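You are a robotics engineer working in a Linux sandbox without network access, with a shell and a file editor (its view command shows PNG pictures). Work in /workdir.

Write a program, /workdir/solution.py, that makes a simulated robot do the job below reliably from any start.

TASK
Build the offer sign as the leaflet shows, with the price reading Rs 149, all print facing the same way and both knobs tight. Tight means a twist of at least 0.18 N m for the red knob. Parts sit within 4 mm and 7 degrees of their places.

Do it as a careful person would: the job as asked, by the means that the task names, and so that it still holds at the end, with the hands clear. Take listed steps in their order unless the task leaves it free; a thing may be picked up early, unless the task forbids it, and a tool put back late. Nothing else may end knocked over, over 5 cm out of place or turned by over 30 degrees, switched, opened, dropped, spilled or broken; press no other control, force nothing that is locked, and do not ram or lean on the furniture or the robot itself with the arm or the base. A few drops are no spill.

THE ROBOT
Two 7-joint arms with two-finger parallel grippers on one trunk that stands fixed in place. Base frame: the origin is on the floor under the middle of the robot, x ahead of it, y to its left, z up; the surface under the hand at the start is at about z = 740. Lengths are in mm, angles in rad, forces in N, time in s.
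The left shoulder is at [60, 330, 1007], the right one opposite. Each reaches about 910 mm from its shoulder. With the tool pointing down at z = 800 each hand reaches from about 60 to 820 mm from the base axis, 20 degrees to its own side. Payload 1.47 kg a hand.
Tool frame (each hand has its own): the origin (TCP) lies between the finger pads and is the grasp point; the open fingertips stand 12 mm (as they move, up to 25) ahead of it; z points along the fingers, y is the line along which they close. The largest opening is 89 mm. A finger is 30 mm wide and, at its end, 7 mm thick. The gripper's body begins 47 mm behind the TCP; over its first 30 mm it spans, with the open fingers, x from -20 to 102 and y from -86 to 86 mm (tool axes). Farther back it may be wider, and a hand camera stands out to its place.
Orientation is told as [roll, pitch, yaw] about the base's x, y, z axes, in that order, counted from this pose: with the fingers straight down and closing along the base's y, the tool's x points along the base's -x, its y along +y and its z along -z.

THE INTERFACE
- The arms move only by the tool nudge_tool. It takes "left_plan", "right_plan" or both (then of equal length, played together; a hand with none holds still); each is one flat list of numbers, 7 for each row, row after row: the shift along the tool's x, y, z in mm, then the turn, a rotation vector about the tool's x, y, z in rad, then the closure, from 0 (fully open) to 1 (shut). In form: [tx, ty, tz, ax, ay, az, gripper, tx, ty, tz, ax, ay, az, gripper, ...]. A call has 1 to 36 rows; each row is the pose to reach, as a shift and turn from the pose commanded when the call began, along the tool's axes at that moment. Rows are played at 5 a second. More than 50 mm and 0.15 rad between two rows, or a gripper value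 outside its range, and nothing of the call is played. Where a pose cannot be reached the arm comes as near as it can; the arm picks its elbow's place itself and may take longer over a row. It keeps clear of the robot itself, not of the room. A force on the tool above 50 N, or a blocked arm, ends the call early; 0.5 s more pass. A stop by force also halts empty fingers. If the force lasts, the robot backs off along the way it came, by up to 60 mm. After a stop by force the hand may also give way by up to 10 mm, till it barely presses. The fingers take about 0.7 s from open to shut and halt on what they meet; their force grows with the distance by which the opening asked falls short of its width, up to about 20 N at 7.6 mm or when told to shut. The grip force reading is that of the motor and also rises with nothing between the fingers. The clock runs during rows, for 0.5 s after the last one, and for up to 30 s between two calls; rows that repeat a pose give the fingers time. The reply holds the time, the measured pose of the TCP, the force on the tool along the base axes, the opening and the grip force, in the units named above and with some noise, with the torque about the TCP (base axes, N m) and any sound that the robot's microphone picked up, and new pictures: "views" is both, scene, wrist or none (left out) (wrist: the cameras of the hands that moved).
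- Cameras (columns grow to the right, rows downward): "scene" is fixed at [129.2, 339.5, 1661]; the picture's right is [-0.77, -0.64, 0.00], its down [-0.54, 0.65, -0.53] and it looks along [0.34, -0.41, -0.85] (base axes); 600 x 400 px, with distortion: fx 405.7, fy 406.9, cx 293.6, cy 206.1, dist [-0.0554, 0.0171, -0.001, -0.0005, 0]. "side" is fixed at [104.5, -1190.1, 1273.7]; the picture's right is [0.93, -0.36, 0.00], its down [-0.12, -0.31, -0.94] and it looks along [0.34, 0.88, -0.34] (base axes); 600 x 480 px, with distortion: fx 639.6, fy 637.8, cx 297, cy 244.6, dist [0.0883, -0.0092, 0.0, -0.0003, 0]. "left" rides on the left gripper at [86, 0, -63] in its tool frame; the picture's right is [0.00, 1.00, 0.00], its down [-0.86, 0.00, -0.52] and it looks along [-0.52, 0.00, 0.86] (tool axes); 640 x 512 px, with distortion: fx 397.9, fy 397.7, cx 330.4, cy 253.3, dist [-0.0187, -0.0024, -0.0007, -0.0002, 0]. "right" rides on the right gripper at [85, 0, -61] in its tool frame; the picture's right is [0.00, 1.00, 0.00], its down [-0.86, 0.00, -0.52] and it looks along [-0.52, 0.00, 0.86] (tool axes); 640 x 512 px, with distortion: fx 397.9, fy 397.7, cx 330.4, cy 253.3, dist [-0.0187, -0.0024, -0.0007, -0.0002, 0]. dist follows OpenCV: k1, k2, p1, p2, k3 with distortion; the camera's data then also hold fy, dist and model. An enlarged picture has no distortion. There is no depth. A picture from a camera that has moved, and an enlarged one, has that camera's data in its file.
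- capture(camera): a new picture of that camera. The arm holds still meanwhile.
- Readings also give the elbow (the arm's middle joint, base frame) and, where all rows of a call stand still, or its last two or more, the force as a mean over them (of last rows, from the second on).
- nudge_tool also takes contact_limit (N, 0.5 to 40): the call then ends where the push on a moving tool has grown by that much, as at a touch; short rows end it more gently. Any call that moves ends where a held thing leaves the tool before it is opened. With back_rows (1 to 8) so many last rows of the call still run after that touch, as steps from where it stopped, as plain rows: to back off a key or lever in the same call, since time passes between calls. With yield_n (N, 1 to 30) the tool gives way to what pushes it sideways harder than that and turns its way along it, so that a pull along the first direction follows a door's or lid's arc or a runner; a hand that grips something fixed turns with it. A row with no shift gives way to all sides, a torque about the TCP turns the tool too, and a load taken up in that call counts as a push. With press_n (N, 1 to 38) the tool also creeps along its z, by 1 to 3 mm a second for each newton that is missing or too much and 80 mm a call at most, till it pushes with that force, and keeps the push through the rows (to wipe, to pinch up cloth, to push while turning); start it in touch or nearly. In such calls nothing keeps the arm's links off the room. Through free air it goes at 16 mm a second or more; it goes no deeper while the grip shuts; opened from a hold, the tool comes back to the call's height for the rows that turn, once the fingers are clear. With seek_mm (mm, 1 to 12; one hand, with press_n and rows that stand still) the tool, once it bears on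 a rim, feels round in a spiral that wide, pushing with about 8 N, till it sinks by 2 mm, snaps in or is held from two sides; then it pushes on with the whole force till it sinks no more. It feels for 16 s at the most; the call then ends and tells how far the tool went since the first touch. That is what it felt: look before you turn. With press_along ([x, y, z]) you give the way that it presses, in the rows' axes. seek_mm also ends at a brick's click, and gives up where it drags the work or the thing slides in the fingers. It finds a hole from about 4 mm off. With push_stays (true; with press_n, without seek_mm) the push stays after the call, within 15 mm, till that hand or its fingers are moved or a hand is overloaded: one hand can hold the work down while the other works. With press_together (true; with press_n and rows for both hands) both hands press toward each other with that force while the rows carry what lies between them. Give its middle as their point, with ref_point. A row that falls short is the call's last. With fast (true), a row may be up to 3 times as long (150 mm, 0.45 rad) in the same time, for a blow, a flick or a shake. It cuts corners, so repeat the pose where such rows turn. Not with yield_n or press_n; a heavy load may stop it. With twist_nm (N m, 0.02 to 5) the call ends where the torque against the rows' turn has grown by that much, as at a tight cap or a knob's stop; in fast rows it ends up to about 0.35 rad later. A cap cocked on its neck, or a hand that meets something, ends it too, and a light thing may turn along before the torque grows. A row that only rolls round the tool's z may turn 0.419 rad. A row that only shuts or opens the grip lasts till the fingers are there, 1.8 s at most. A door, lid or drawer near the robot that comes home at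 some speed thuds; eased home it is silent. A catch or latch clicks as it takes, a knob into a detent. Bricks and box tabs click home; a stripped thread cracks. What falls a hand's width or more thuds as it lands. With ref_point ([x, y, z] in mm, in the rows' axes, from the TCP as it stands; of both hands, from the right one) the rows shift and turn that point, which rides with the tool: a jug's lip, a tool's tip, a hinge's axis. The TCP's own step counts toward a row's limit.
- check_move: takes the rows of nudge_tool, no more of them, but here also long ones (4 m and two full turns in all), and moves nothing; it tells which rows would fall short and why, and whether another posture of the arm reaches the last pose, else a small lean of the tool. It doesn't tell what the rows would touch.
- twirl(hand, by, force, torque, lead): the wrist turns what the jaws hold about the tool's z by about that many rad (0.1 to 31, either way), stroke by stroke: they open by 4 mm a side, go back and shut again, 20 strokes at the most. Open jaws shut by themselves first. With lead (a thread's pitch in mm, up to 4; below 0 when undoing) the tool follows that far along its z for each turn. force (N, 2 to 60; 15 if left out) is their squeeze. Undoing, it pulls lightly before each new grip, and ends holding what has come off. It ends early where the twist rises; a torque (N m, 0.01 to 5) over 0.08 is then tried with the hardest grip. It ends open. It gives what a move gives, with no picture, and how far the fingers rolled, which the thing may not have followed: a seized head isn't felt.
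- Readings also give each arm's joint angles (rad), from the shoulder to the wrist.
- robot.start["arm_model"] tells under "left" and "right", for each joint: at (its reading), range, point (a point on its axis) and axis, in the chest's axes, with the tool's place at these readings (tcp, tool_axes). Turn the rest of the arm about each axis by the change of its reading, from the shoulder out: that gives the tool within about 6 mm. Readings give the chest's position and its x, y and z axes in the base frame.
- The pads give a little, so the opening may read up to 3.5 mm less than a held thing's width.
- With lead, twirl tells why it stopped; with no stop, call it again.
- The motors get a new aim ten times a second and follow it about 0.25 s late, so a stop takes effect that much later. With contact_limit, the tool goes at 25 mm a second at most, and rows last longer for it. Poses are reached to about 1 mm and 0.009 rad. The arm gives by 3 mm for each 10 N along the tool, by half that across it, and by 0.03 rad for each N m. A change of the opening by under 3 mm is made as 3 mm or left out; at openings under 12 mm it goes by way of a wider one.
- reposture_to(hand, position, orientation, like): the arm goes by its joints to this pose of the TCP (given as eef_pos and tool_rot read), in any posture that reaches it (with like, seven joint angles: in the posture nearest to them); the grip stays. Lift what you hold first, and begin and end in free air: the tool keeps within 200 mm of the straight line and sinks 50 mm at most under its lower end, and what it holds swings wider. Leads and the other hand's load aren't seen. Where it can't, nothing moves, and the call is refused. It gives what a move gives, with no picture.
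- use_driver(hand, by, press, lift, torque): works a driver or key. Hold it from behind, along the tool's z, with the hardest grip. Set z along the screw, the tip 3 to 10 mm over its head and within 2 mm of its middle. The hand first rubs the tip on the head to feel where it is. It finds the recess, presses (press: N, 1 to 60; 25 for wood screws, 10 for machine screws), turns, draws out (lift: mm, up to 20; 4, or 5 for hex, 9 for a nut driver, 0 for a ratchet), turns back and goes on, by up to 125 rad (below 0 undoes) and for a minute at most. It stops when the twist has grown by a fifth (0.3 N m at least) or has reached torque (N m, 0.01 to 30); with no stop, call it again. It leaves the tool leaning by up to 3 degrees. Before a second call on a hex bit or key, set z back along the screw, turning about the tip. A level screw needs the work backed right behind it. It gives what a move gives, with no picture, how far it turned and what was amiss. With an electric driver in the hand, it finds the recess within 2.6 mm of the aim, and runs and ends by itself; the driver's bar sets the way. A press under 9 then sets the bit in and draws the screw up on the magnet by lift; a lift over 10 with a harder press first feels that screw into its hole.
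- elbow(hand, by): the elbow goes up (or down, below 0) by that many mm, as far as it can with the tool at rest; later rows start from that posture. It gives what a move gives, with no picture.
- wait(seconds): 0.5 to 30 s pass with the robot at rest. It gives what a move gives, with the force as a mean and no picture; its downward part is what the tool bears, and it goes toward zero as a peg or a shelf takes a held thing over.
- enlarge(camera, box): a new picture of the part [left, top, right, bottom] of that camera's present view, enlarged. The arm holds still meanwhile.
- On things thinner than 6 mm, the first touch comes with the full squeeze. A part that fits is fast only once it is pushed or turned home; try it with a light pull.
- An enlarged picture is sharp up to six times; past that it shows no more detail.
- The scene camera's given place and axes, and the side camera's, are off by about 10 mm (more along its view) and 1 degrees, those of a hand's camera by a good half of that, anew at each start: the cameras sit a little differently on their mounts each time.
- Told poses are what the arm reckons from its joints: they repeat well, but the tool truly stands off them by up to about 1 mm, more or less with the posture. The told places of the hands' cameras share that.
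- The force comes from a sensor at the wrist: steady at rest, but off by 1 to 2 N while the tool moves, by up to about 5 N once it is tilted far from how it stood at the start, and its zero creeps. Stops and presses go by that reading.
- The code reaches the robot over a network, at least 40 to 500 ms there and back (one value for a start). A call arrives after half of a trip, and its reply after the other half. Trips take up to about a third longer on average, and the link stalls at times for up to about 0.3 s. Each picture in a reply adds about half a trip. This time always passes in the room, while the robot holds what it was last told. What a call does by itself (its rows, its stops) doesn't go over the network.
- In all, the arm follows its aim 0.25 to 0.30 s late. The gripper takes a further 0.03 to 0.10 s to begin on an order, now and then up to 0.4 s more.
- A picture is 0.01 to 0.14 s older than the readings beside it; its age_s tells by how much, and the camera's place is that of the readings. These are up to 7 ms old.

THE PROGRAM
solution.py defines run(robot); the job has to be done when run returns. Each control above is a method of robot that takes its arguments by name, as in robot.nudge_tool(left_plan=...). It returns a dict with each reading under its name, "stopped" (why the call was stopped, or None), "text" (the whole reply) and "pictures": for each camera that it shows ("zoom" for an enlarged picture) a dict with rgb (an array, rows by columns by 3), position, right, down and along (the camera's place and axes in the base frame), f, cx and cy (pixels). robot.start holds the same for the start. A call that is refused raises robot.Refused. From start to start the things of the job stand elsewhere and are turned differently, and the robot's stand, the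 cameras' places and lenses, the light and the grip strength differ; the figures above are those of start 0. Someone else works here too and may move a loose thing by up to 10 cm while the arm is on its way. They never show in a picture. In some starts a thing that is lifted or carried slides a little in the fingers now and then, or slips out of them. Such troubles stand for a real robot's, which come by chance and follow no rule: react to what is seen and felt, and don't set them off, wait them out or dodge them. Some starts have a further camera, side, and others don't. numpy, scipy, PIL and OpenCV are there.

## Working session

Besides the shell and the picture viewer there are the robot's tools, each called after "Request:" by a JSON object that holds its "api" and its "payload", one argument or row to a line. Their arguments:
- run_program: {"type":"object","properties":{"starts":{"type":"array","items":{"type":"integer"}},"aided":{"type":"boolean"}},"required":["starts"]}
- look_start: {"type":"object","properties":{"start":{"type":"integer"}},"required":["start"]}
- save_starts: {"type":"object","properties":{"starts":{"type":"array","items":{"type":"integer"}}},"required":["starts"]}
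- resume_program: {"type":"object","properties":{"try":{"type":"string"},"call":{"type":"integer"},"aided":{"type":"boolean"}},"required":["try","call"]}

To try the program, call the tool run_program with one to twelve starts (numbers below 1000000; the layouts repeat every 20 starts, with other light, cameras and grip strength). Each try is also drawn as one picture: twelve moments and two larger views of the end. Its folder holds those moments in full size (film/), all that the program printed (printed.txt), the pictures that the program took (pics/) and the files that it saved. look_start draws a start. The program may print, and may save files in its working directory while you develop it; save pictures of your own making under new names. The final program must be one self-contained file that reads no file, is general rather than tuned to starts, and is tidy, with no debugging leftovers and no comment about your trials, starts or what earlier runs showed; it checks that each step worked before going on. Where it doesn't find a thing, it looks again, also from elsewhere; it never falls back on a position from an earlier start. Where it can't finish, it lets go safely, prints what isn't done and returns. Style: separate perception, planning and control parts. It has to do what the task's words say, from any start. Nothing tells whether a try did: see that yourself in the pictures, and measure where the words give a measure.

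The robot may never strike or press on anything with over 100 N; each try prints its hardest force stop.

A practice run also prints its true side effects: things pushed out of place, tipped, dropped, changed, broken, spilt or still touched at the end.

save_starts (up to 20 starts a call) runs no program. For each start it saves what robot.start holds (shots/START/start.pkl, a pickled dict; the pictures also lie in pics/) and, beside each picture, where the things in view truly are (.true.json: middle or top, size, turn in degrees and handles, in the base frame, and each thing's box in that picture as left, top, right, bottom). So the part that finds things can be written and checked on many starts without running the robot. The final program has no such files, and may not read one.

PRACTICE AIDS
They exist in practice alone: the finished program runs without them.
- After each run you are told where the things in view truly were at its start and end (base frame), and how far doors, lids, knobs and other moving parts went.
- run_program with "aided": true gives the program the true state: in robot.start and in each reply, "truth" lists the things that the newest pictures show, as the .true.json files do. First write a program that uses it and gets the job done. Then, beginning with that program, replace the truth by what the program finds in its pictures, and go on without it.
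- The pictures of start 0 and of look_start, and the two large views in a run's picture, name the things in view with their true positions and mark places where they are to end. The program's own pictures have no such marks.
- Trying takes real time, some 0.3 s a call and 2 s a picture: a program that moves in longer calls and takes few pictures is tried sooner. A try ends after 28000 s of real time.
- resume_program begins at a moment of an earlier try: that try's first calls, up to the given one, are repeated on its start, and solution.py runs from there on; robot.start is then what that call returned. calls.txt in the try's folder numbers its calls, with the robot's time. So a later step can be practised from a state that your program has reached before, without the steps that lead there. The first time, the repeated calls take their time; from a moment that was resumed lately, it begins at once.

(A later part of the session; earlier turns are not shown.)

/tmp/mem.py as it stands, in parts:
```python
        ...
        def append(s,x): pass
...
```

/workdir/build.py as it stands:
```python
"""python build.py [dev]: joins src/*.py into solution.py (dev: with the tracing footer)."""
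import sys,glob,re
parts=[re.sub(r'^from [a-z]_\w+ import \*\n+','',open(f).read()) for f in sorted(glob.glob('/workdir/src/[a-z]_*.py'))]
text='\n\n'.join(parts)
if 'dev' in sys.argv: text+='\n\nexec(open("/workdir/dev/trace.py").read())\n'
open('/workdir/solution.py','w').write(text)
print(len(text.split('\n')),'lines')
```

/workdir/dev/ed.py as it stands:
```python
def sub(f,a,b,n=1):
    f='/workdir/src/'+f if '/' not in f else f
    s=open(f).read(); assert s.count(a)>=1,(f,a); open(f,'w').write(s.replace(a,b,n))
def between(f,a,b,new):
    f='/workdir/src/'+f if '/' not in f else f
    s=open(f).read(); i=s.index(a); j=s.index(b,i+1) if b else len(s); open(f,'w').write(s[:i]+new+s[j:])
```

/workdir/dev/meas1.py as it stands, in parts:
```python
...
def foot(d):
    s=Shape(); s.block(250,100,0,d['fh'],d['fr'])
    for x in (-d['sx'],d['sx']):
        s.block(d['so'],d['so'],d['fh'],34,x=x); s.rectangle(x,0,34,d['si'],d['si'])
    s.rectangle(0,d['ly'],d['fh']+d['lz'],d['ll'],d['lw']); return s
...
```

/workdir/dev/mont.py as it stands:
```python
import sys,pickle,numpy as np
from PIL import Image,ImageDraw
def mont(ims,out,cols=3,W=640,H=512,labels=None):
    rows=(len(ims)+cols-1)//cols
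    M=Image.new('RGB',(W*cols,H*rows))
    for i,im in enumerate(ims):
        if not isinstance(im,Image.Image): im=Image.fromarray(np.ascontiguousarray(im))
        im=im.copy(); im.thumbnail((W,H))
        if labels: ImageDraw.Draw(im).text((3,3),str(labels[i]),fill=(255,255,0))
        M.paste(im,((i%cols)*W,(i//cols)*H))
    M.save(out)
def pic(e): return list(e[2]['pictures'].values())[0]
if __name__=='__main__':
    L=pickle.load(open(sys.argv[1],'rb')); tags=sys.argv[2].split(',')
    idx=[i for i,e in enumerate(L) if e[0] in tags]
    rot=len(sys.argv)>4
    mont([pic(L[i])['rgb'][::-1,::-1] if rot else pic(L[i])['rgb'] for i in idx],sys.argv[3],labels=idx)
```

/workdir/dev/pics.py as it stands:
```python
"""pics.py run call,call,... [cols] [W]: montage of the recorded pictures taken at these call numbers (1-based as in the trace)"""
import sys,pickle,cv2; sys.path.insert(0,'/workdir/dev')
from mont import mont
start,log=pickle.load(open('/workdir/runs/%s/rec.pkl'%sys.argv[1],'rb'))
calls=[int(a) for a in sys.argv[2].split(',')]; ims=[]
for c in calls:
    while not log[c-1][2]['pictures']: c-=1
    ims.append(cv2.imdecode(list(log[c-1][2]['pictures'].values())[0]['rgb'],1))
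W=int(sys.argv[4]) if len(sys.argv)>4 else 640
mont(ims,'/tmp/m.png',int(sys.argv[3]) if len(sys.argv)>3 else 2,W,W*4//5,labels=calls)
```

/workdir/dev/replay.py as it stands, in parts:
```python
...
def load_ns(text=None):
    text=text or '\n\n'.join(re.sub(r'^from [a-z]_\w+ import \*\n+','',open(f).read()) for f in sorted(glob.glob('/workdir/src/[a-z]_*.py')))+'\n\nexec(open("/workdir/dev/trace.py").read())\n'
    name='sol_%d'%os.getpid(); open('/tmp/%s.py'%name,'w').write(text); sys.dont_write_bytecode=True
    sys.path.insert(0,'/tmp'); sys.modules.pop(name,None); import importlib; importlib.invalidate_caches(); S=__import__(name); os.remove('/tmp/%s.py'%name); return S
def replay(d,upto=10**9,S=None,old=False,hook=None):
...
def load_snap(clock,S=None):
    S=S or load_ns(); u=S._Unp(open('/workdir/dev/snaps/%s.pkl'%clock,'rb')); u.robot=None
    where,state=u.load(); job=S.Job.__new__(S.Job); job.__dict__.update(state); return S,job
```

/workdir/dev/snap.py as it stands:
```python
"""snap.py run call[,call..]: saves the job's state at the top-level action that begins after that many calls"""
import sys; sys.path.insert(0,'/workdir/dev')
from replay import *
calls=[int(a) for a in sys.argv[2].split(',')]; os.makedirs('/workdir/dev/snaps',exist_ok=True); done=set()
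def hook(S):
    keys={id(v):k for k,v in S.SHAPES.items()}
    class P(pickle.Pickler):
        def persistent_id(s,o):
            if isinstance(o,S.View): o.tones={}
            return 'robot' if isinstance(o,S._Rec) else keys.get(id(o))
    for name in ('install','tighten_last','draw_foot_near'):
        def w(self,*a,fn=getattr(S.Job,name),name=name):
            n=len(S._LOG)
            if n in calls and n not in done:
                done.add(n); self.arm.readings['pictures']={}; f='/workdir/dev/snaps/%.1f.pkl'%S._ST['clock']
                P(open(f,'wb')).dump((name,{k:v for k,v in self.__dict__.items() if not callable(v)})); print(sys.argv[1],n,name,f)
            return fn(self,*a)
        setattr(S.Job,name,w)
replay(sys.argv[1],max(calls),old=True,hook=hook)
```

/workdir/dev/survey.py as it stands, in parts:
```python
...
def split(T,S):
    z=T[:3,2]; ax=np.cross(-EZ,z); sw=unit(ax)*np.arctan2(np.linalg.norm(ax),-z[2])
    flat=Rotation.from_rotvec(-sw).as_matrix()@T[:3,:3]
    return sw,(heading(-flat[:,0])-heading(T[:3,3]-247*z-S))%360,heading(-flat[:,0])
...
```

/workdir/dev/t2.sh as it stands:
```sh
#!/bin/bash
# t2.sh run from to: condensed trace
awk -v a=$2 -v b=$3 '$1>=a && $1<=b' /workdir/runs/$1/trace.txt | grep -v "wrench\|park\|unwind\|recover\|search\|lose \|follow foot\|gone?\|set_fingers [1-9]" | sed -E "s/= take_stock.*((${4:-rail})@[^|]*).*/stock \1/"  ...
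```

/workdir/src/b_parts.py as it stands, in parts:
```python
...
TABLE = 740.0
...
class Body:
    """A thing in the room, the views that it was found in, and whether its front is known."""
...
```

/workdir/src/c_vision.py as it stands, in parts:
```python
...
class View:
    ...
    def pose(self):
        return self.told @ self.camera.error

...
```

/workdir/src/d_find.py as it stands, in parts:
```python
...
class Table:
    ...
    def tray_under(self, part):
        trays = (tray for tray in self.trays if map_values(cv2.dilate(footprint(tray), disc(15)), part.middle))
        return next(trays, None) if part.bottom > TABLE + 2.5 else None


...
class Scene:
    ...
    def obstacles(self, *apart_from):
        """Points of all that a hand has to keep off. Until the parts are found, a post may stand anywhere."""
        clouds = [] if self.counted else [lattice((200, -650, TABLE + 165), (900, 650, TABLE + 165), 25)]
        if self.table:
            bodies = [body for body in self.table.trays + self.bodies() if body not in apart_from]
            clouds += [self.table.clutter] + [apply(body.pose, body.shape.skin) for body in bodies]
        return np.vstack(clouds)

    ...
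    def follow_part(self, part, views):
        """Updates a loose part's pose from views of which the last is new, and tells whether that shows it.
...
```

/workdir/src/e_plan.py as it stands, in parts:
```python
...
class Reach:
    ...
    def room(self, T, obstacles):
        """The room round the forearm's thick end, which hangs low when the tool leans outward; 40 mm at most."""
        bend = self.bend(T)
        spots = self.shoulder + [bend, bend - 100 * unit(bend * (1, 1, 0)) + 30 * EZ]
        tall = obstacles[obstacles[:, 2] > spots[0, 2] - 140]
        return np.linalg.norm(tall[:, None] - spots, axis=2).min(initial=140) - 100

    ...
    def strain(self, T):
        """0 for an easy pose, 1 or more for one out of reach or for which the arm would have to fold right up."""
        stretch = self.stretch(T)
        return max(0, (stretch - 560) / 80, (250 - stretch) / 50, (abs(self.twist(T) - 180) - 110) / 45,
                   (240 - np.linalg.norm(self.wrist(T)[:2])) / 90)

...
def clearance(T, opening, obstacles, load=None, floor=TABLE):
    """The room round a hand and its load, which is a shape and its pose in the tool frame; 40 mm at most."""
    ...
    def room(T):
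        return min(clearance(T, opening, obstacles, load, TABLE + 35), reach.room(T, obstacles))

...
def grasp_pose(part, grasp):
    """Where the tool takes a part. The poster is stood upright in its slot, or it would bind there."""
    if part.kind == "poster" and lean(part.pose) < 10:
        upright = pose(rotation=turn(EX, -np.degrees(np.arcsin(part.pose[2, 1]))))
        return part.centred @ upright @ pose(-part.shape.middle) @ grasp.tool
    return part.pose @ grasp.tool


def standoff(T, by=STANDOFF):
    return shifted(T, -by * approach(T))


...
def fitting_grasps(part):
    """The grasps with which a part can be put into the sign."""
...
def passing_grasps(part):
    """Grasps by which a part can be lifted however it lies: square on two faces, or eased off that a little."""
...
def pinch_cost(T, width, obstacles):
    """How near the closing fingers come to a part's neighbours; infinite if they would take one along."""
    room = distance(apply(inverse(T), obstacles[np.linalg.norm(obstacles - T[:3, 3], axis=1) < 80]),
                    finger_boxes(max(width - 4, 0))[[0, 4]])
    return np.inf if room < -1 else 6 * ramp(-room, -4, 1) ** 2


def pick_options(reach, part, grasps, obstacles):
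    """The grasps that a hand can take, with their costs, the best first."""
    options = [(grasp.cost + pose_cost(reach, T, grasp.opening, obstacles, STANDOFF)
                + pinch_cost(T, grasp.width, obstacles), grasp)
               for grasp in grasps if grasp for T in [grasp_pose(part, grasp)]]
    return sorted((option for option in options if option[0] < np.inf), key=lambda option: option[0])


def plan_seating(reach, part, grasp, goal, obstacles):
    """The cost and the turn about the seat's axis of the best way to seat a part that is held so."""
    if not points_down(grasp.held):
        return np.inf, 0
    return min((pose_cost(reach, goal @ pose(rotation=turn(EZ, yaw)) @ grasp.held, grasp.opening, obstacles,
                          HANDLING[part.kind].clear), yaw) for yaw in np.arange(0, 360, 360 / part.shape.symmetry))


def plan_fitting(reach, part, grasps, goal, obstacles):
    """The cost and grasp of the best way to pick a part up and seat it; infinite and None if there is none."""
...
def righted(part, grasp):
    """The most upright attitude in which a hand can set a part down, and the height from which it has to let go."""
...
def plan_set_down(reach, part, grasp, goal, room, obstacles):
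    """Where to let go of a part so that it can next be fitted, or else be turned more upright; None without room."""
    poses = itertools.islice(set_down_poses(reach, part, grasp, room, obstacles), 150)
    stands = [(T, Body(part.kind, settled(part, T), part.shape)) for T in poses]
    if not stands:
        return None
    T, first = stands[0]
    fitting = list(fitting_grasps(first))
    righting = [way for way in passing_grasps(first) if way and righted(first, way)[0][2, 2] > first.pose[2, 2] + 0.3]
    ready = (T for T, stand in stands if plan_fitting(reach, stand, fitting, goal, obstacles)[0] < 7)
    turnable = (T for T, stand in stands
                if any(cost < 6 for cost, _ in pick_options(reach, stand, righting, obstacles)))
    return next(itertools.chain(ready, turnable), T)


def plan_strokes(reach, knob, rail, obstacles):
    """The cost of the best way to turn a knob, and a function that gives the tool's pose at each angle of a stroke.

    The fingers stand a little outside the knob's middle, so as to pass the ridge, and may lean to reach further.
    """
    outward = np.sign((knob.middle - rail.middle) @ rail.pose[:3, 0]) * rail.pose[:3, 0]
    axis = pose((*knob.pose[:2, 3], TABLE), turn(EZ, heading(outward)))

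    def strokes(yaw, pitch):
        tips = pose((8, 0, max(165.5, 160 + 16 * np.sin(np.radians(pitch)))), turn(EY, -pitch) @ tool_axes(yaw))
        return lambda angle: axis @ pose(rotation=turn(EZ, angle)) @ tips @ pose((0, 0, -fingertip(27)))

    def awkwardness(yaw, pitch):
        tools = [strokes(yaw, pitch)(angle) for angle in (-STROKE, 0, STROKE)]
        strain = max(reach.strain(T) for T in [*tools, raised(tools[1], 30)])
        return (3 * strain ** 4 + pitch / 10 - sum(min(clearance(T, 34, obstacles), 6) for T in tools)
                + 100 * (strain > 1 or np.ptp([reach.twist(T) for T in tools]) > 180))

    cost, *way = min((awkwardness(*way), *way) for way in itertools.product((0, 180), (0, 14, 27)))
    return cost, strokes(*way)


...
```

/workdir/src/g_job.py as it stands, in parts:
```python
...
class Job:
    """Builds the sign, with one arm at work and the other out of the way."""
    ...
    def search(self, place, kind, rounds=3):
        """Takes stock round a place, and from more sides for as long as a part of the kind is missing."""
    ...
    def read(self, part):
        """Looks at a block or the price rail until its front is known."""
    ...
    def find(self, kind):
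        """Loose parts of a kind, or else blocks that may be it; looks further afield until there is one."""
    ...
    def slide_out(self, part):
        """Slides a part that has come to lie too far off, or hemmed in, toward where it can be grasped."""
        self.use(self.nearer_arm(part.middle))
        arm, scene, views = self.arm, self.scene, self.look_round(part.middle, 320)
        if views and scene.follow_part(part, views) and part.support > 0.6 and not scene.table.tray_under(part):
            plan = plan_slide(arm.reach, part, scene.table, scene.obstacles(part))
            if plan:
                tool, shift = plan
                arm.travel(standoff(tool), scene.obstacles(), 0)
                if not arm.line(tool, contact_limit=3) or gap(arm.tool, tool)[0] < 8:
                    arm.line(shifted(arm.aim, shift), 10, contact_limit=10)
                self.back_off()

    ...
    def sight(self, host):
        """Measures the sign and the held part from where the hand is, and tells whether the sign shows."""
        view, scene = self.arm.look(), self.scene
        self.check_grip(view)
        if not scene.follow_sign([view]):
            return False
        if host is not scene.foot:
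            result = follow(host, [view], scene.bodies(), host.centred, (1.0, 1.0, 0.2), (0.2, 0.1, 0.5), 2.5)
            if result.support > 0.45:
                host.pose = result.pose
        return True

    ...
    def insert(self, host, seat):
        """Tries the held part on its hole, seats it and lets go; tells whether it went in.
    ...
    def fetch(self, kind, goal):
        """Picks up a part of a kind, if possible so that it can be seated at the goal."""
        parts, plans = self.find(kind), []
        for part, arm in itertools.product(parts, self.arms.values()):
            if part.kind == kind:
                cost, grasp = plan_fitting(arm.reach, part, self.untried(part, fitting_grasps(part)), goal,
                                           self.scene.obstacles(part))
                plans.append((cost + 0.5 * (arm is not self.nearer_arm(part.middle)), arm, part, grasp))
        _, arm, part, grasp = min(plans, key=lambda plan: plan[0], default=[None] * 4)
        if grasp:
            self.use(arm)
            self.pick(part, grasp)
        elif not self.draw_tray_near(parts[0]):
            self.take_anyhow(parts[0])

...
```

```bash
cd /workdir && bash dev/t2.sh 064_start286 670 1410 "knob" 190 | grep -v "look_at\|travel\|study" | head -70
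```

```text
 672 #397 p77 follow knob s0.85 c1.00 [0.9 0.87 0.92 0.88] [49 52 38 74] d [ 0. -0.1 -0.2] [-0.1 -0.6 -0.2]
 681 #402 p77 = set_fingers 0 -> 27.9 28.2N
 686 #407 p78 follow knob s0.93 held n111 d [-0.1 -0. -0.1] [ 0. -0. 0.1]
 686 #407 p78 insert top rail@[617.6, -10.9, 900.0] y-179 l0 [-100.0, 0.0, 16.2]
 696 #411 p79 follow knob s0.91 held n110 d [-0. -0. -0.2] [0. 0. 0.]
 696 #411 p79 follow top rail s0.86 c1.00 [0.93] [123] d [0. 0.1 0. ] [0. 0. 0.]
 704 #418 p80 follow knob s0.88 held n110 d [-0. -0. -0.1] [-0. 0. 0.1]
 704 #418 p80 follow top rail s0.48 c1.00 [0.53] [116] d [ 4.3 -1.5 0. ] [-0.1 0. -0.1]
 710 #423 p80 confirm knob@[713.0, -10.1, 911.3] y179 l0
 720 #430 p82 follow knob s0.77 c1.00 [0.82 0.83] [73 79] d [-4.2 1. -0.4] [-0.2 0.7 -0.2]
 720 #430 p82 !! Setback the knob isn't seated
 724 #433 p82 install knob top rail [-100.0,0,16.2]
 724 #433 p82 pick knob@[553.3, -287.3, 754.1] y-2 l0 G([-6, 0, 33] a[0.4, -0.0, -0.9] w26)
 732 #437 p83 follow knob s0.87 c1.00 [0.93 0.92 0.94 0.88] [40 39 40 75] d [ 0.3 0.1 -0.6] [-0.4 0.4 -0.4]
 740 #442 p83 = set_fingers 0 -> 27.9 28.2N
 745 #447 p84 follow knob s0.88 held n111 d [ 0.1 -0. -0. ] [-0. 0.1 0.2]
 745 #447 p84 insert top rail@[612.5, -10.3, 900.0] y-179 l0 [-100.0, 0.0, 16.2]
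 750 #450 p85 follow knob s0.90 held n110 d [-0. -0. -0.2] [-0. 0. 0.1]
 750 #450 p85 follow top rail s0.78 c1.00 [0.84] [126] d [-3.5 1.8 0. ] [ 0. 0. -0.1]
 758 #457 p86 follow knob s0.90 held n56 d [ 1.2 0. -11.1] [-0. -1.9 0.1]
 758 #457 p86 follow top rail s0.72 c1.00 [0.77] [141] d [-0.3 0. 0. ] [-0. 0. -0.1]
 766 #464 p87 follow knob s0.86 held n56 d [ 1. 0. -11.] [-0. -1.3 0.1]
 766 #464 p87 follow top rail s0.74 c1.00 [0.79] [139] d [-0.6 -0.2 0. ] [-0. 0. 0.1]
 774 #471 p88 follow knob s0.81 held n55 d [ 0.7 -0. -10.6] [-0.1 -1.3 0.1]
 774 #471 p88 follow top rail s0.78 c1.00 [0.84] [130] d [0.3 0.2 0. ] [ 0. 0. -0.1]
 782 #478 p89 follow knob s0.80 held n54 d [ 1.1 -0.1 -10.9] [-0. -2.1 0.1]
 782 #478 p89 follow top rail s0.70 c1.00 [0.76] [124] d [ 0.3 -0.1 0. ] [ 0. 0. -0.1]
 790 #485 p90 follow knob s0.54 held n54 d [ 0.2 -0.1 -8.7] [-0. -0.3 0. ]
 790 #485 p90 follow top rail s0.70 c1.00 [0.75] [119] d [-0.6 0.1 0. ] [ 0. 0. -0.]
 798 #492 p91 follow knob s0.72 held n54 d [ 1.3 -0.4 5.4] [ 0.3 1.5 -0.1]
 798 #492 p91 follow top rail s0.68 c1.00 [0.74] [118] d [-0.7 0.4 0. ] [-0. 0. -0.1]
 805 #499 p92 follow knob s0.47 held n64 d [ 0. -0. 0.] [-0. 0. -0.]
 805 #499 p92 follow top rail s0.65 c1.00 [0.69] [138] d [ 0.7 -0.3 0. ] [0. 0. 0.1]
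 813 #506 p93 follow knob s0.44 held n69 d [ 0. -0. -0.] [-0. 0. -0.]
 813 #506 p93 follow top rail s0.65 c1.00 [0.7] [138] d [0.3 0.3 0. ] [-0. 0. 0.1]
 821 #513 p94 follow knob s0.47 held n69 d [-0. -0. 0.] [-0. 0. -0.]
 821 #513 p94 follow top rail s0.66 c1.00 [0.71] [134] d [ 0.3 -0.1 0. ] [-0. 0. 0.]
 827 #518 p94 confirm knob@[717.2, -12.3, 911.6] y179 l0
 837 #525 p96 follow knob s0.76 c1.00 [0.74 0.88] [73 79] d [-0.6 2.8 14.9] [-0. 0.6 -3.2]
 837 #525 p96 !! Setback the knob isn't seated
 841 #528 p96 install knob top rail [-100.0,0,16.2]
 841 #528 p96 pick knob@[717.1, -15.1, 926.6] y176 l0 G([5, 3, 33] a[-0.3, -0.2, -0.9] w26)
 848 #532 p97 follow knob s0.80 c1.00 [0.81 0.87 0.82] [73 79 75] d [ 0. -0.3 0.3] [ 0.4 -0.1 -1. ]
 856 #537 p97 = set_fingers 0 -> 27.9 27.1N
 861 #542 p98 follow knob s0.89 held n111 d [0.1 0. 0. ] [ 0.1 -0. 0.2]
 861 #542 p98 insert top rail@[616.6, -11.9, 900.3] y179 l0 [-100.0, 0.0, 16.2]
 864 #545 p99 follow knob s0.92 held n110 d [ 0.1 -0. -0. ] [ 0.1 -0. 0.1]
 864 #545 p99 follow top rail s0.81 c1.00 [0.87] [122] d [-0.2 -0.1 0. ] [-0. 0. -0.]
 872 #552 p100 follow knob s0.90 held n56 d [ 1. -0.1 -10.7] [-0. -1.6 0.1]
 872 #552 p100 follow top rail s0.79 c1.00 [0.85] [138] d [-0.3 -0. 0. ] [0. 0. 0.]
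 880 #559 p101 follow knob s0.88 held n55 d [ 0.9 -0.1 -10.3] [ 0. -1.6 0.1]
 880 #559 p101 follow top rail s0.74 c1.00 [0.8] [132] d [ 0.1 -0. 0. ] [ 0. 0. -0.]
 888 #566 p102 follow knob s0.89 held n55 d [ 0.6 0. -10.2] [-0.2 -1.6 0.1]
 888 #566 p102 follow top rail s0.72 c1.00 [0.77] [127] d [0.2 0.1 0. ] [0. 0. 0.]
 896 #573 p103 follow knob s0.86 held n54 d [ 1. -0. -10.7] [ 0. -1.3 0. ]
 896 #573 p103 follow top rail s0.68 c1.00 [0.74] [120] d [-0.5 -0.2 0. ] [ 0. 0. -0.2]
 904 #580 p104 follow knob s0.87 held n110 d [ 0.5 -0.1 -10.8] [-0.2 -0.7 0.2]
 904 #580 p104 follow top rail s0.68 c1.00 [0.74] [113] d [ 1.3 -0.6 0. ] [-0. 0. 0.1]
 912 #587 p105 follow knob s0.41 held n108 d [0.8 0.1 5.4] [-0.2 0.5 0.1]
 912 #587 p105 follow top rail s0.62 c1.00 [0.68] [110] d [-0.5 0.2 0. ] [-0. 0. 0.1]
 920 #594 p106 follow knob s0.84 held n106 d [ 0.2 -0.3 -15.9] [-0.2 -2.6 0.3]
 920 #594 p106 follow top rail s0.65 c1.00 [0.71] [120] d [-0.8 -0.2 0. ] [-0. 0. 0.2]
 928 #601 p107 follow knob s0.84 held n106 d [ 0.6 -0.2 -10.8] [ 0. -1.2 0.2]
 928 #601 p107 follow top rail s0.65 c1.00 [0.71] [102] d [-0.5 0. -0. ] [-0. -0. -0.1]
 936 #608 p108 follow knob s0.39 held n107 d [0. 0. 0.] [-0. -0. 0.]
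 936 #608 p108 follow top rail s0.63 c1.00 [0.69] [97] d [ 2.4 -0.1 0. ] [-0. 0. 0.]
 944 #615 p109 follow knob s0.39 held n109 d [ 0.1 -0. 0. ] [-0. 0. 0.]
 944 #615 p109 follow top rail s0.58 c1.00 [0.64] [103] d [-1.2 2. -0. ] [-0. -0. 0.1]
 951 #622 p110 follow knob s0.88 held n107 d [ 0.2 0. -10.4] [-0.1 -0.3 0.3]
 951 #622 p110 follow top rail s0.67 c1.00 [0.74] [105] d [-0.6 -2.1 0. ] [-0. 0. 0.]
```

```bash
cd /workdir && bash dev/t2.sh 064_start286 952 1380 "knob" 190 | grep -v "look_at\|travel\|study\|follow top\|held" | head -40; python dev/pics.py 064_start286 411,418,430,900 4 420
```

```text
 981 #648 p113 confirm knob@[716.8, -11.4, 912.0] y179 l0
 991 #655 p115 follow knob s0.51 c1.00 [0.63 0.47] [50 24] d [-1.1 0.1 -0.5] [ 0.1 -0.7 -0.5]
 991 #655 p115 tighten knob@[716.6, -11.6, 912.0] y179 l0 top rail@[616.7, -11.2, 900.5] y179 l0
 1234 #751 p115 >> nudge_tool {'twist_nm': 0.12} stopped in row 3 (right hand): the torque grew by the amount asked; the commanded pose is now the measured one
 1256 #772 p115 install knob top rail [100.0,0,16.2]
 1256 #772 p115 take_anyhow knob@[716.7, -11.4, 910.8] y179 l0
 1256 #772 p115 slide_out knob@[716.7, -11.4, 910.8] y179 l0
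 1274 #781 p117 follow knob s0.82 c1.00 [0.88 0.93] [52 52] d [-0.7 0.3 9.7] [ 0.6 -0.3 4. ]
 1292 #785 p117 >> nudge_tool {'contact_limit': 10} heard: thud
 1308 #793 p119 stock knob@[685.0, -228.0, 760.4] y123 l90 s0.78
 1308 #793 p119 !! Setback the knob can't be grasped
 1312 #796 p119 install knob top rail [100.0,0,16.2]
 1312 #796 p119 take_anyhow knob@[685.0, -228.0, 760.4] y123 l90
 1312 #796 p119 slide_out knob@[685.0, -228.0, 760.4] y123 l90
 1325 #803 p121 follow knob s0.77 c1.00 [0.85 0.91] [20 44] d [ 0.2 -1.1 0.6] [-0.7 0.1 0.1]
 1336 #810 p123 = take_stock poster@[760.4, -267.5, 777.6] y-95 l2 s0.89 | block@[606.5, -328.2, 781.2] y84 l0 s0.74 | 5@[689.2, -260.4, 780.6] y-95 l0 s0.72
 1348 #816 p125 stock knob@[685.4, -227.3, 759.7] y124 l90 s0.76
 1348 #816 p125 !! Setback the knob can't be grasped
 1353 #819 p125 install knob top rail [100.0,0,16.2]
 1353 #819 p125 take_anyhow knob@[685.4, -227.3, 759.7] y124 l90
 1353 #819 p125 slide_out knob@[685.4, -227.3, 759.7] y124 l90
 1366 #826 p127 follow knob s0.69 c1.00 [0.78 0.84] [44 19] d [ 0.2 0. -0.1] [-0.4 -0.4 0.2]
 1378 #833 p129 stock knob@[685.2, -228.4, 762.0] y122 l89 s0.63
 1378 #833 p129 !! Setback the knob can't be grasped
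```

View /tmp/m.png

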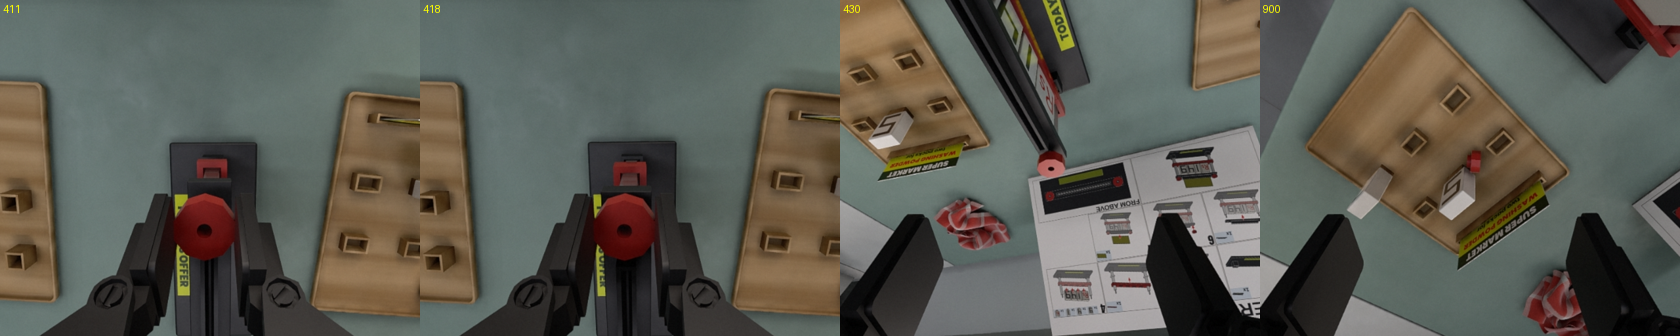

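```bash
cd /workdir && cat > /tmp/g.py <<'E'
import glob,re,collections,numpy as np
R=collections.defaultdict(list)
for f in sorted(glob.glob('runs/0[56]*_start*/trace.txt')):
    if int(f[5:8])<55 or '064_start286' in f: continue
    L=open(f).read().split('\n'); ins=None
    for l in L:
        m=re.search(r' insert (\w+ ?\w*)@',l)
        if m: ins=m[1]
        elif 'confirm' in l or 'install' in l: ins=None
        m=re.search(r'follow (\w+ rail) s([\d.]+) c.* d \[(.*?)\] \[(.*?)\]',l)
        if m and m[1]==ins:
            d=np.array([float(x) for x in m[3].split()]); R[ins].append((float(m[2]),np.linalg.norm(d[:2]),f[5:8]+'/'+f.split('start')[1][:3],l.split()[0]))
for k,v in R.items():
    a=np.array([x[:2] for x in v]); print(k,len(v))
    for lo,hi in ((0,.45),(.45,.55),(.55,.65),(.65,.75),(.75,1.01)):
        s=a[(a[:,0]>=lo)&(a[:,0]<hi),1]
        if len(s): print('  ',lo,len(s),np.percentile(s,[50,90,99,100]).round(1))
    print([(x[0],round(x[1],1),x[2],x[3]) for x in v if x[1]>2 and x[0]>0.45][:12])
E
python /tmp/g.py | sed 's/np.float64//g'
```

```text
price rail 695
   0 81 [0.  0.1 0.3 0.3]
   0.45 4 [0.2 0.3 0.3 0.3]
   0.55 28 [0.1 0.3 0.5 0.6]
   0.65 315 [0.1 0.4 0.8 1.3]
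   0.75 267 [0.3 0.8 1.1 1.3]
[]
top rail 294
   0 1 [2. 2. 2. 2.]
   0.45 3 [0.5 0.7 0.8 0.8]
   0.55 9 [0.6 1.4 1.9 2. ]
   0.65 39 [0.3 1.  1.2 1.3]
   0.75 242 [0.4 1.1 2.1 2.9]
[(0.56, (2.0), '055/244', '1413'), (0.8, (2.2), '055/252', '1478'), (0.93, (2.0), '056/257', '1024'), (0.87, (2.9), '060/278', '706'), (0.87, (2.1), '060/278', '1059')]
```

```bash
cd /workdir && cat > /tmp/e.py <<'E'
import sys; sys.path.insert(0,'/workdir/dev')
from ed import sub, between
sub('src/g_job.py',"            if result.support > 0.45:\n                host.pose","            if result.support > 0.6:\n                host.pose")
sub('src/g_job.py','''        """Picks up a part of a kind, if possible so that it can be seated at the goal."""
        parts, plans = self.find(kind), []
''','''        """Picks up a part of a kind, if possible so that it can be seated at the goal; first one that is in the way."""
        parts, plans = self.find(kind), []
        parts = [part for part in parts if np.linalg.norm((part.middle - goal[:3, 3])[:2]) < 30] or parts
''')
sub('src/g_job.py','''        if views and scene.follow_part(part, views) and part.support > 0.6 and not scene.table.tray_under(part):
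''','''        if (views and scene.follow_part(part, views) and part.support > 0.6
                and part.bottom < TABLE + 30 and not scene.table.tray_under(part)):
''')
s=open('src/e_plan.py').read()
a=s.index("    T, first = stands[0]\n"); b=s.index("def plan_strokes")
s=s[:a]+'''    best, first = (np.inf, stands[0][0]), stands[0][1]
    fitting = list(fitting_grasps(first))
    righting = [way for way in passing_grasps(first) if way and righted(first, way)[0][2, 2] > first.pose[2, 2] + 0.3]
    for T, stand in stands:
        costs = [cost + 1 for cost, _ in pick_options(reach, stand, righting, obstacles)]
        costs.append(plan_fitting(reach, stand, fitting, goal, obstacles)[0])
        best = min(best, (min(costs), T), key=lambda plan: plan[0])
        if best[0] < 7:
            break
    return best[1]


'''+s[b:]
open('src/e_plan.py','w').write(s)
E
python /tmp/e.py
cat > /tmp/a.py <<'E'
import sys,time; sys.path.insert(0,'/workdir/dev')
from replay import replay, End
import numpy as np
def hook(S):
    old=S.Job.set_down
    def stop(self,goal): S.GOAL=goal; raise End
    S.Job.set_down=stop
S=replay('064_start317',189,hook=hook); job=S.job; sc=job.scene; arm=job.arm; part=arm.load; obst=sc.obstacles()
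print('RES held',part.pose[:3,2].round(2),arm.hand)
t=time.time(); T=S.plan_set_down(arm.reach,part,arm.grasp,S.GOAL,sc.room(),obst); print('RES',round(time.time()-t,1),T[:3,3].round(),T[:3,2].round(2))
b=S.Body('post',T)
for a in job.arms.values():
    print('RES fit',a.hand,S.plan_fitting(a.reach,b,list(S.fitting_grasps(b)),S.GOAL,obst)[0])
    for c,g in S.pick_options(a.reach,b,S.passing_grasps(b),obst)[::2]:
        rot,drop=S.righted(b,g); print('RES',a.hand,round(c,1),g.held[:3,3].round(),g.held[:3,2].round(1),round(rot[2,2],2),round(drop,1),'take',round(c-12*rot[2,2]+.3*drop,1),'seat',round(S.plan_seating(a.reach,b,g,S.GOAL,obst)[0],1))
E
OMP_NUM_THREADS=1 python /tmp/a.py 2>&1 | grep -E "RES|Error|diverged"
```

```text
RES held [ 0.93 -0.35 -0.07] left
RES 3.3 [714. 460. 756.] [-0.76  0.65 -0.07]
RES fit left 10.423171410847957
RES left 3.3 [18. -0. 76.] [-1.   0.   0.1] -0.07 0.5 take 4.3 seat inf
RES left 3.4 [18. -0. 76.] [-1.   0.   0.1] -0.07 0.5 take 4.4 seat inf
RES left 4.9 [23. -0. 85.] [-1.   0.  -0.3] -0.07 0.5 take 5.9 seat inf
RES left 5.0 [23. -0. 85.] [-1.   0.  -0.3] -0.07 0.5 take 5.9 seat inf
RES left 5.4 [22. -0. 67.] [-0.9 -0.   0.4] -0.07 0.5 take 6.4 seat inf
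RES left 5.6 [22. -0. 67.] [-0.9 -0.   0.4] -0.07 0.5 take 6.5 seat inf
RES left 7.1 [24. -0. 98.] [-0.8  0.  -0.7] 1.0 0.5 take -4.8 seat 0.0
RES fit right inf
```

```bash
cd /workdir && python build.py dev && OMP_NUM_THREADS=1 python dev/snap.py 064_start317 136 2>&1 | tail -2; echo 1 > dev/stop.txt
```

```text
2553 lines
221s confirm !! the post isn't seated
064_start317 136 install /workdir/dev/snaps/272.2.pkl
```

Request:
{"api": "resume_program", "payload": {
  "try": "runs/064_start317",
  "call": 136
}}

```text
start 317: the program ran to its end; ended at 669 s after 208 calls; force stops 0; side effects: none; picture: runs/065_start317/film.png
truly, at the start (base frame, mm): sign foot middle [559.0, 75.0, 757.0], turned 171.0 degrees; sign post middle [494.0, 304.0, 824.0], turned -113.0 degrees; sign post middle [558.0, 277.0, 824.0], turned -113.0 degrees; red price rail middle [613.0, 406.0, 763.0], turned -23.0 degrees; rupee price block middle [510.0, -202.0, 781.0], turned -92.0 degrees; one price block middle [588.0, -130.0, 781.0], turned -92.0 degrees; four price block middle [653.0, -367.0, 750.0], turned 25.0 degrees; nine price block middle [513.0, -127.0, 781.0], turned -92.0 degrees; black top rail middle [579.0, 352.0, 768.0], turned 162.0 degrees; offer poster middle [657.0, -205.0, 781.0], turned -92.0 degrees; red knob middle [455.0, -157.0, 754.0], turned 88.0 degrees; red knob middle [452.0, -237.0, 754.0], turned 88.0 degrees; seven price block middle [507.0, -274.0, 781.0], turned -92.0 degrees; five price block middle [585.0, -202.0, 781.0], turned -92.0 degrees; price block tray middle [550.0, -201.0, 752.0], turned -92.0 degrees; sign frame tray middle [587.0, 346.0, 754.0], turned -113.0 degrees
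truly, at the end (base frame, mm): sign foot middle [535.0, 58.0, 757.0], turned 154.0 degrees; sign post middle [694.0, 21.0, 753.0], turned 79.0 degrees; sign post middle [625.0, 14.0, 830.0], turned -117.0 degrees; red price rail middle [613.0, 406.0, 763.0], turned -23.0 degrees; rupee price block middle [510.0, -202.0, 781.0], turned -92.0 degrees; one price block middle [588.0, -130.0, 781.0], turned -92.0 degrees; four price block middle [653.0, -367.0, 750.0], turned 25.0 degrees; nine price block middle [513.0, -127.0, 781.0], turned -92.0 degrees; black top rail middle [579.0, 352.0, 768.0], turned 162.0 degrees; offer poster middle [657.0, -205.0, 781.0], turned -92.0 degrees; red knob middle [455.0, -157.0, 754.0], turned 88.0 degrees; red knob middle [452.0, -237.0, 754.0], turned 88.0 degrees; seven price block middle [507.0, -274.0, 781.0], turned -92.0 degrees; sign frame tray middle [587.0, 346.0, 754.0], turned -113.0 degrees
300s take_anyhow !! the post can't be grasped
333s take_anyhow !! the post can't be grasped
350s slide_out !! there is no clear way for the left hand
384s take_anyhow !! the post can't be grasped
414s take_anyhow !! the post can't be grasped
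447s take_anyhow !! the post can't be grasped
465s slide_out !! there is no clear way for the left hand
498s take_anyhow !! the post can't be grasped
530s take_anyhow !! the post can't be grasped
548s slide_out !! there is no clear way for the left hand
581s take_anyhow !! the post can't be grasped
599s slide_out !! there is no clear way for the left hand
632s take_anyhow !! the post can't be grasped
664s take_anyhow !! the post can't be grasped
Stopped, as the post can't be grasped. Not done: fit the post, fit the price rail, fit the Rs, fit the 1, fit the 4, fit the 9, fit the top rail, fit the knob, tighten the knob, fit the knob, tighten the knob, fit the poster, check the sign.
sim 669s cpu 60s calls 208
```

```bash
cd /workdir && python dev/pics.py 064_start317 140,143 2 560; cat > /tmp/a.py <<'E'
import sys,time; sys.path.insert(0,'/workdir/dev')
from replay import load_snap
import numpy as np
S,job=load_snap('272.2'); sc=job.scene
b=[p for p in sc.loose if p.kind=='post'][0]; obst=sc.obstacles(b)
print('RES',b.pose[:3].round(2),b.bottom,sc.foot.pose[:3,3])
G=list(S.passing_grasps(b)); print('RES',len(G),sum(g is not None for g in G))
for a in job.arms.values():
    for g in G:
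        if not g: continue
        T=S.grasp_pose(b,g)
        print('RES',a.hand,round(g.cost,1),g.held[:3,3].round(),T[:3,2].round(1),'y',T[:3,1].round(1),'strain',round(max(a.reach.strain(T),a.reach.strain(S.standoff(T))),2),'clear',round(S.clearance(T,g.opening,obst),1),'fore',round(a.reach.room(T,obst)),'in',round(min(S.clearance(S.standoff(T,by),g.opening,obst) for by in (30,55)),1),'pinch',round(S.pinch_cost(T,g.width,obst),1))
E
OMP_NUM_THREADS=1 python /tmp/a.py 2>&1 | sort -u | cut -c1-150 | head -50
```

```text
 [  0.99  -0.03  -0.13 762.75]] 739.5763800686059 [535.12685149  57.21822846 740.        ]
 [ -0.06  -0.98  -0.19  35.16]
RES 20 20
RES [[  0.12  -0.2    0.97 618.73]
RES left 0.8 [15. -0. 76.] [ 0.  0. -1.] y [-0.2 -1.  -0. ] strain 0.95 clear -0.8 fore 12 in -0.8 pinch 0.0
RES left 0.8 [15. -0. 76.] [ 0.  0. -1.] y [0.2 1.  0. ] strain 1.22 clear -0.7 fore 12 in -0.7 pinch 0.0
RES left 0.9 [15. -0. 76.] [ 0. -0. -1.] y [ 0.2  1.  -0. ] strain 1.23 clear -0.7 fore 14 in -0.7 pinch 0.0
RES left 0.9 [15. -0. 76.] [ 0. -0. -1.] y [-0.2 -1.   0. ] strain 0.91 clear -0.8 fore 14 in -0.8 pinch 0.0
RES left 2.1 [19.  0. 67.] [ 0.4 -0.  -0.9] y [0.2 1.  0. ] strain 1.17 clear -30.6 fore 25 in -25.6 pinch 0.0
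RES left 2.1 [19. -0. 67.] [ 0.4 -0.  -0.9] y [-0.2 -1.  -0. ] strain 0 clear -30.6 fore 25 in -25.6 pinch 0.0
RES left 2.1 [20. -0. 83.] [-0.4  0.1 -0.9] y [ 0.2  1.  -0. ] strain 2.2 clear -0.0 fore 40 in 2.0 pinch 0.0
RES left 2.1 [20. -0. 83.] [-0.4  0.1 -0.9] y [-0.2 -1.   0. ] strain 2.2 clear 2.6 fore 40 in 28.4 pinch 0.0
RES left 2.1 [21. -0. 83.] [-0.4  0.1 -0.9] y [-0.2 -1.  -0. ] strain 2.24 clear 2.8 fore 40 in 29.0 pinch 0.0
RES left 2.1 [21. -0. 83.] [-0.4  0.1 -0.9] y [0.2 1.  0. ] strain 2.24 clear -3.8 fore 40 in -1.0 pinch 0.0
RES left 2.2 [18.  0. 68.] [ 0.4 -0.1 -0.9] y [ 0.2  1.  -0. ] strain 1.18 clear -30.1 fore 26 in -25.4 pinch 0.0
RES left 2.2 [18. -0. 68.] [ 0.4 -0.1 -0.9] y [-0.2 -1.   0. ] strain 0 clear -30.1 fore 26 in -25.4 pinch 0.0
RES left 3.3 [17.  0. 56.] [ 0.7 -0.1 -0.7] y [0.2 1.  0. ] strain 1.12 clear -16.4 fore 28 in -16.3 pinch 0.0
RES left 3.3 [17. -0. 56.] [ 0.7 -0.1 -0.7] y [-0.2 -1.  -0. ] strain 0 clear -16.4 fore 28 in -16.3 pinch 0.0
RES left 3.4 [16.  0. 57.] [ 0.7 -0.1 -0.7] y [ 0.2  1.  -0. ] strain 1.12 clear -16.8 fore 26 in -16.5 pinch 0.0
RES left 3.4 [16. -0. 57.] [ 0.7 -0.1 -0.7] y [-0.2 -1.   0. ] strain 0 clear -16.8 fore 26 in -16.5 pinch 0.0
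RES left 3.8 [22. -0. 94.] [-0.7  0.2 -0.7] y [-0.2 -1.  -0. ] strain 3.54 clear -5.0 fore 14 in 0.7 pinch 0.0
RES left 3.8 [22. -0. 94.] [-0.7  0.2 -0.7] y [0.2 1.  0. ] strain 3.54 clear 2.5 fore 14 in 0.7 pinch 0.0
RES left 3.9 [21. -0. 94.] [-0.7  0.1 -0.7] y [ 0.2  1.  -0. ] strain 3.51 clear 1.8 fore 14 in -1.4 pinch 0.0
RES left 3.9 [21. -0. 94.] [-0.7  0.1 -0.7] y [-0.2 -1.   0. ] strain 3.51 clear -5.2 fore 14 in -1.4 pinch 0.0
RES right 0.8 [15. -0. 76.] [ 0.  0. -1.] y [-0.2 -1.  -0. ] strain 1.05 clear -0.8 fore 12 in -0.8 pinch 0.0
RES right 0.8 [15. -0. 76.] [ 0.  0. -1.] y [0.2 1.  0. ] strain 1.05 clear -0.7 fore 12 in -0.7 pinch 0.0
RES right 0.9 [15. -0. 76.] [ 0. -0. -1.] y [ 0.2  1.  -0. ] strain 1.14 clear -0.7 fore 11 in -0.7 pinch 0.0
RES right 0.9 [15. -0. 76.] [ 0. -0. -1.] y [-0.2 -1.   0. ] strain 1.14 clear -0.8 fore 11 in -0.8 pinch 0.0
RES right 2.1 [19.  0. 67.] [ 0.4 -0.  -0.9] y [0.2 1.  0. ] strain 0.53 clear -30.6 fore 15 in -25.6 pinch 0.0
RES right 2.1 [19. -0. 67.] [ 0.4 -0.  -0.9] y [-0.2 -1.  -0. ] strain 0.16 clear -30.6 fore 15 in -25.6 pinch 0.0
RES right 2.1 [20. -0. 83.] [-0.4  0.1 -0.9] y [ 0.2  1.  -0. ] strain 2.17 clear -0.0 fore 40 in 2.0 pinch 0.0
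RES right 2.1 [20. -0. 83.] [-0.4  0.1 -0.9] y [-0.2 -1.   0. ] strain 2.17 clear 2.6 fore 40 in 28.4 pinch 0.0
RES right 2.1 [21. -0. 83.] [-0.4  0.1 -0.9] y [-0.2 -1.  -0. ] strain 2.1 clear 2.8 fore 40 in 29.0 pinch 0.0
RES right 2.1 [21. -0. 83.] [-0.4  0.1 -0.9] y [0.2 1.  0. ] strain 2.1 clear -3.8 fore 40 in -1.0 pinch 0.0
RES right 2.2 [18.  0. 68.] [ 0.4 -0.1 -0.9] y [ 0.2  1.  -0. ] strain 0.53 clear -30.1 fore 13 in -25.4 pinch 0.0
RES right 2.2 [18. -0. 68.] [ 0.4 -0.1 -0.9] y [-0.2 -1.   0. ] strain 0.23 clear -30.1 fore 13 in -25.4 pinch 0.0
RES right 3.3 [17.  0. 56.] [ 0.7 -0.1 -0.7] y [0.2 1.  0. ] strain 0.38 clear -16.4 fore 40 in -16.3 pinch 0.0
RES right 3.3 [17. -0. 56.] [ 0.7 -0.1 -0.7] y [-0.2 -1.  -0. ] strain 0 clear -16.4 fore 40 in -16.3 pinch 0.0
RES right 3.4 [16.  0. 57.] [ 0.7 -0.1 -0.7] y [ 0.2  1.  -0. ] strain 0.38 clear -16.8 fore 40 in -16.5 pinch 0.0
RES right 3.4 [16. -0. 57.] [ 0.7 -0.1 -0.7] y [-0.2 -1.   0. ] strain 0 clear -16.8 fore 40 in -16.5 pinch 0.0
RES right 3.8 [22. -0. 94.] [-0.7  0.2 -0.7] y [-0.2 -1.  -0. ] strain 3.2 clear -5.0 fore 21 in 0.7 pinch 0.0
RES right 3.8 [22. -0. 94.] [-0.7  0.2 -0.7] y [0.2 1.  0. ] strain 3.2 clear 2.5 fore 21 in 0.7 pinch 0.0
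RES right 3.9 [21. -0. 94.] [-0.7  0.1 -0.7] y [ 0.2  1.  -0. ] strain 3.25 clear 1.8 fore 18 in -1.4 pinch 0.0
RES right 3.9 [21. -0. 94.] [-0.7  0.1 -0.7] y [-0.2 -1.   0. ] strain 3.25 clear -5.2 fore 18 in -1.4 pinch 0.0
```

View /tmp/m.png

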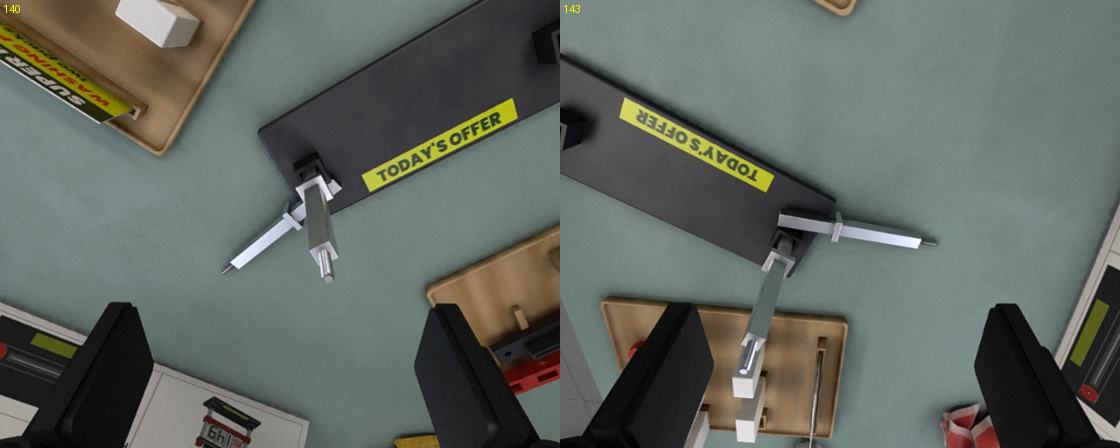

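```bash
cd /workdir && cat > /tmp/e.py <<'E'
import sys; sys.path.insert(0,'/workdir/dev')
from ed import sub, between
sub('src/g_job.py','''        """Picks up a part of a kind, if possible so that it can be seated at the goal; first one that is in the way."""
        parts, plans = self.find(kind), []
        parts = [part for part in parts if np.linalg.norm((part.middle - goal[:3, 3])[:2]) < 30] or parts
''','''        """Picks up a part of a kind, if possible so that it can be seated at the goal.

        One that has fallen on or beside the sign comes first: it may be in the way, or be hemmed in later.
        """
        parts, plans = self.find(kind), []
        fallen = [part for part in parts if np.linalg.norm((part.middle - self.scene.foot.middle)[:2]) < 200]
        parts = fallen or parts
''')
E
python /tmp/e.py; python build.py dev && OMP_NUM_THREADS=1 python dev/snap.py 064_start317 103 2>&1 | tail -1; echo 2 > dev/stop.txt
```

```text
2557 lines
064_start317 103 install /workdir/dev/snaps/226.5.pkl
```

Request:
{"api": "resume_program", "payload": {
  "try": "runs/064_start317",
  "call": 103
}}

```text
start 317: the program ran to its end; ended at 543 s after 191 calls; force stops 0; side effects: none; picture: runs/066_start317/film.png
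truly, at the start (base frame, mm): sign foot middle [559.0, 75.0, 757.0], turned 171.0 degrees; sign post middle [494.0, 304.0, 824.0], turned -113.0 degrees; sign post middle [558.0, 277.0, 824.0], turned -113.0 degrees; red price rail middle [613.0, 406.0, 763.0], turned -23.0 degrees; rupee price block middle [510.0, -202.0, 781.0], turned -92.0 degrees; one price block middle [588.0, -130.0, 781.0], turned -92.0 degrees; four price block middle [653.0, -367.0, 750.0], turned 25.0 degrees; nine price block middle [513.0, -127.0, 781.0], turned -92.0 degrees; black top rail middle [579.0, 352.0, 768.0], turned 162.0 degrees; offer poster middle [657.0, -205.0, 781.0], turned -92.0 degrees; red knob middle [455.0, -157.0, 754.0], turned 88.0 degrees; red knob middle [452.0, -237.0, 754.0], turned 88.0 degrees; seven price block middle [507.0, -274.0, 781.0], turned -92.0 degrees; five price block middle [585.0, -202.0, 781.0], turned -92.0 degrees; price block tray middle [550.0, -201.0, 752.0], turned -92.0 degrees; sign frame tray middle [587.0, 346.0, 754.0], turned -113.0 degrees
truly, at the end (base frame, mm): sign foot middle [535.0, 58.0, 757.0], turned 154.0 degrees; sign post middle [445.0, 102.0, 830.0], turned 154.0 degrees; sign post middle [624.0, 14.0, 830.0], turned -116.0 degrees; red price rail middle [613.0, 406.0, 763.0], turned -23.0 degrees; rupee price block middle [510.0, -202.0, 781.0], turned -92.0 degrees; one price block middle [588.0, -130.0, 781.0], turned -92.0 degrees; four price block middle [653.0, -367.0, 750.0], turned 25.0 degrees; nine price block middle [513.0, -127.0, 781.0], turned -92.0 degrees; black top rail middle [579.0, 352.0, 768.0], turned 162.0 degrees; offer poster middle [657.0, -205.0, 781.0], turned -92.0 degrees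; red knob middle [455.0, -157.0, 754.0], turned 88.0 degrees; red knob middle [452.0, -237.0, 754.0], turned 88.0 degrees; five price block middle [585.0, -202.0, 781.0], turned -92.0 degrees; price block tray middle [550.0, -201.0, 752.0], turned -92.0 degrees; seven price block middle [507.0, -274.0, 781.0], turned -92.0 degrees; sign frame tray middle [587.0, 346.0, 754.0], turned -113.0 degrees
343s pick !! the post has moved
370s pick !! the post has moved
392s pick !! the post has slipped out
430s pick !! the post has moved
stopped as asked
sim 543s cpu 23s calls 191
```

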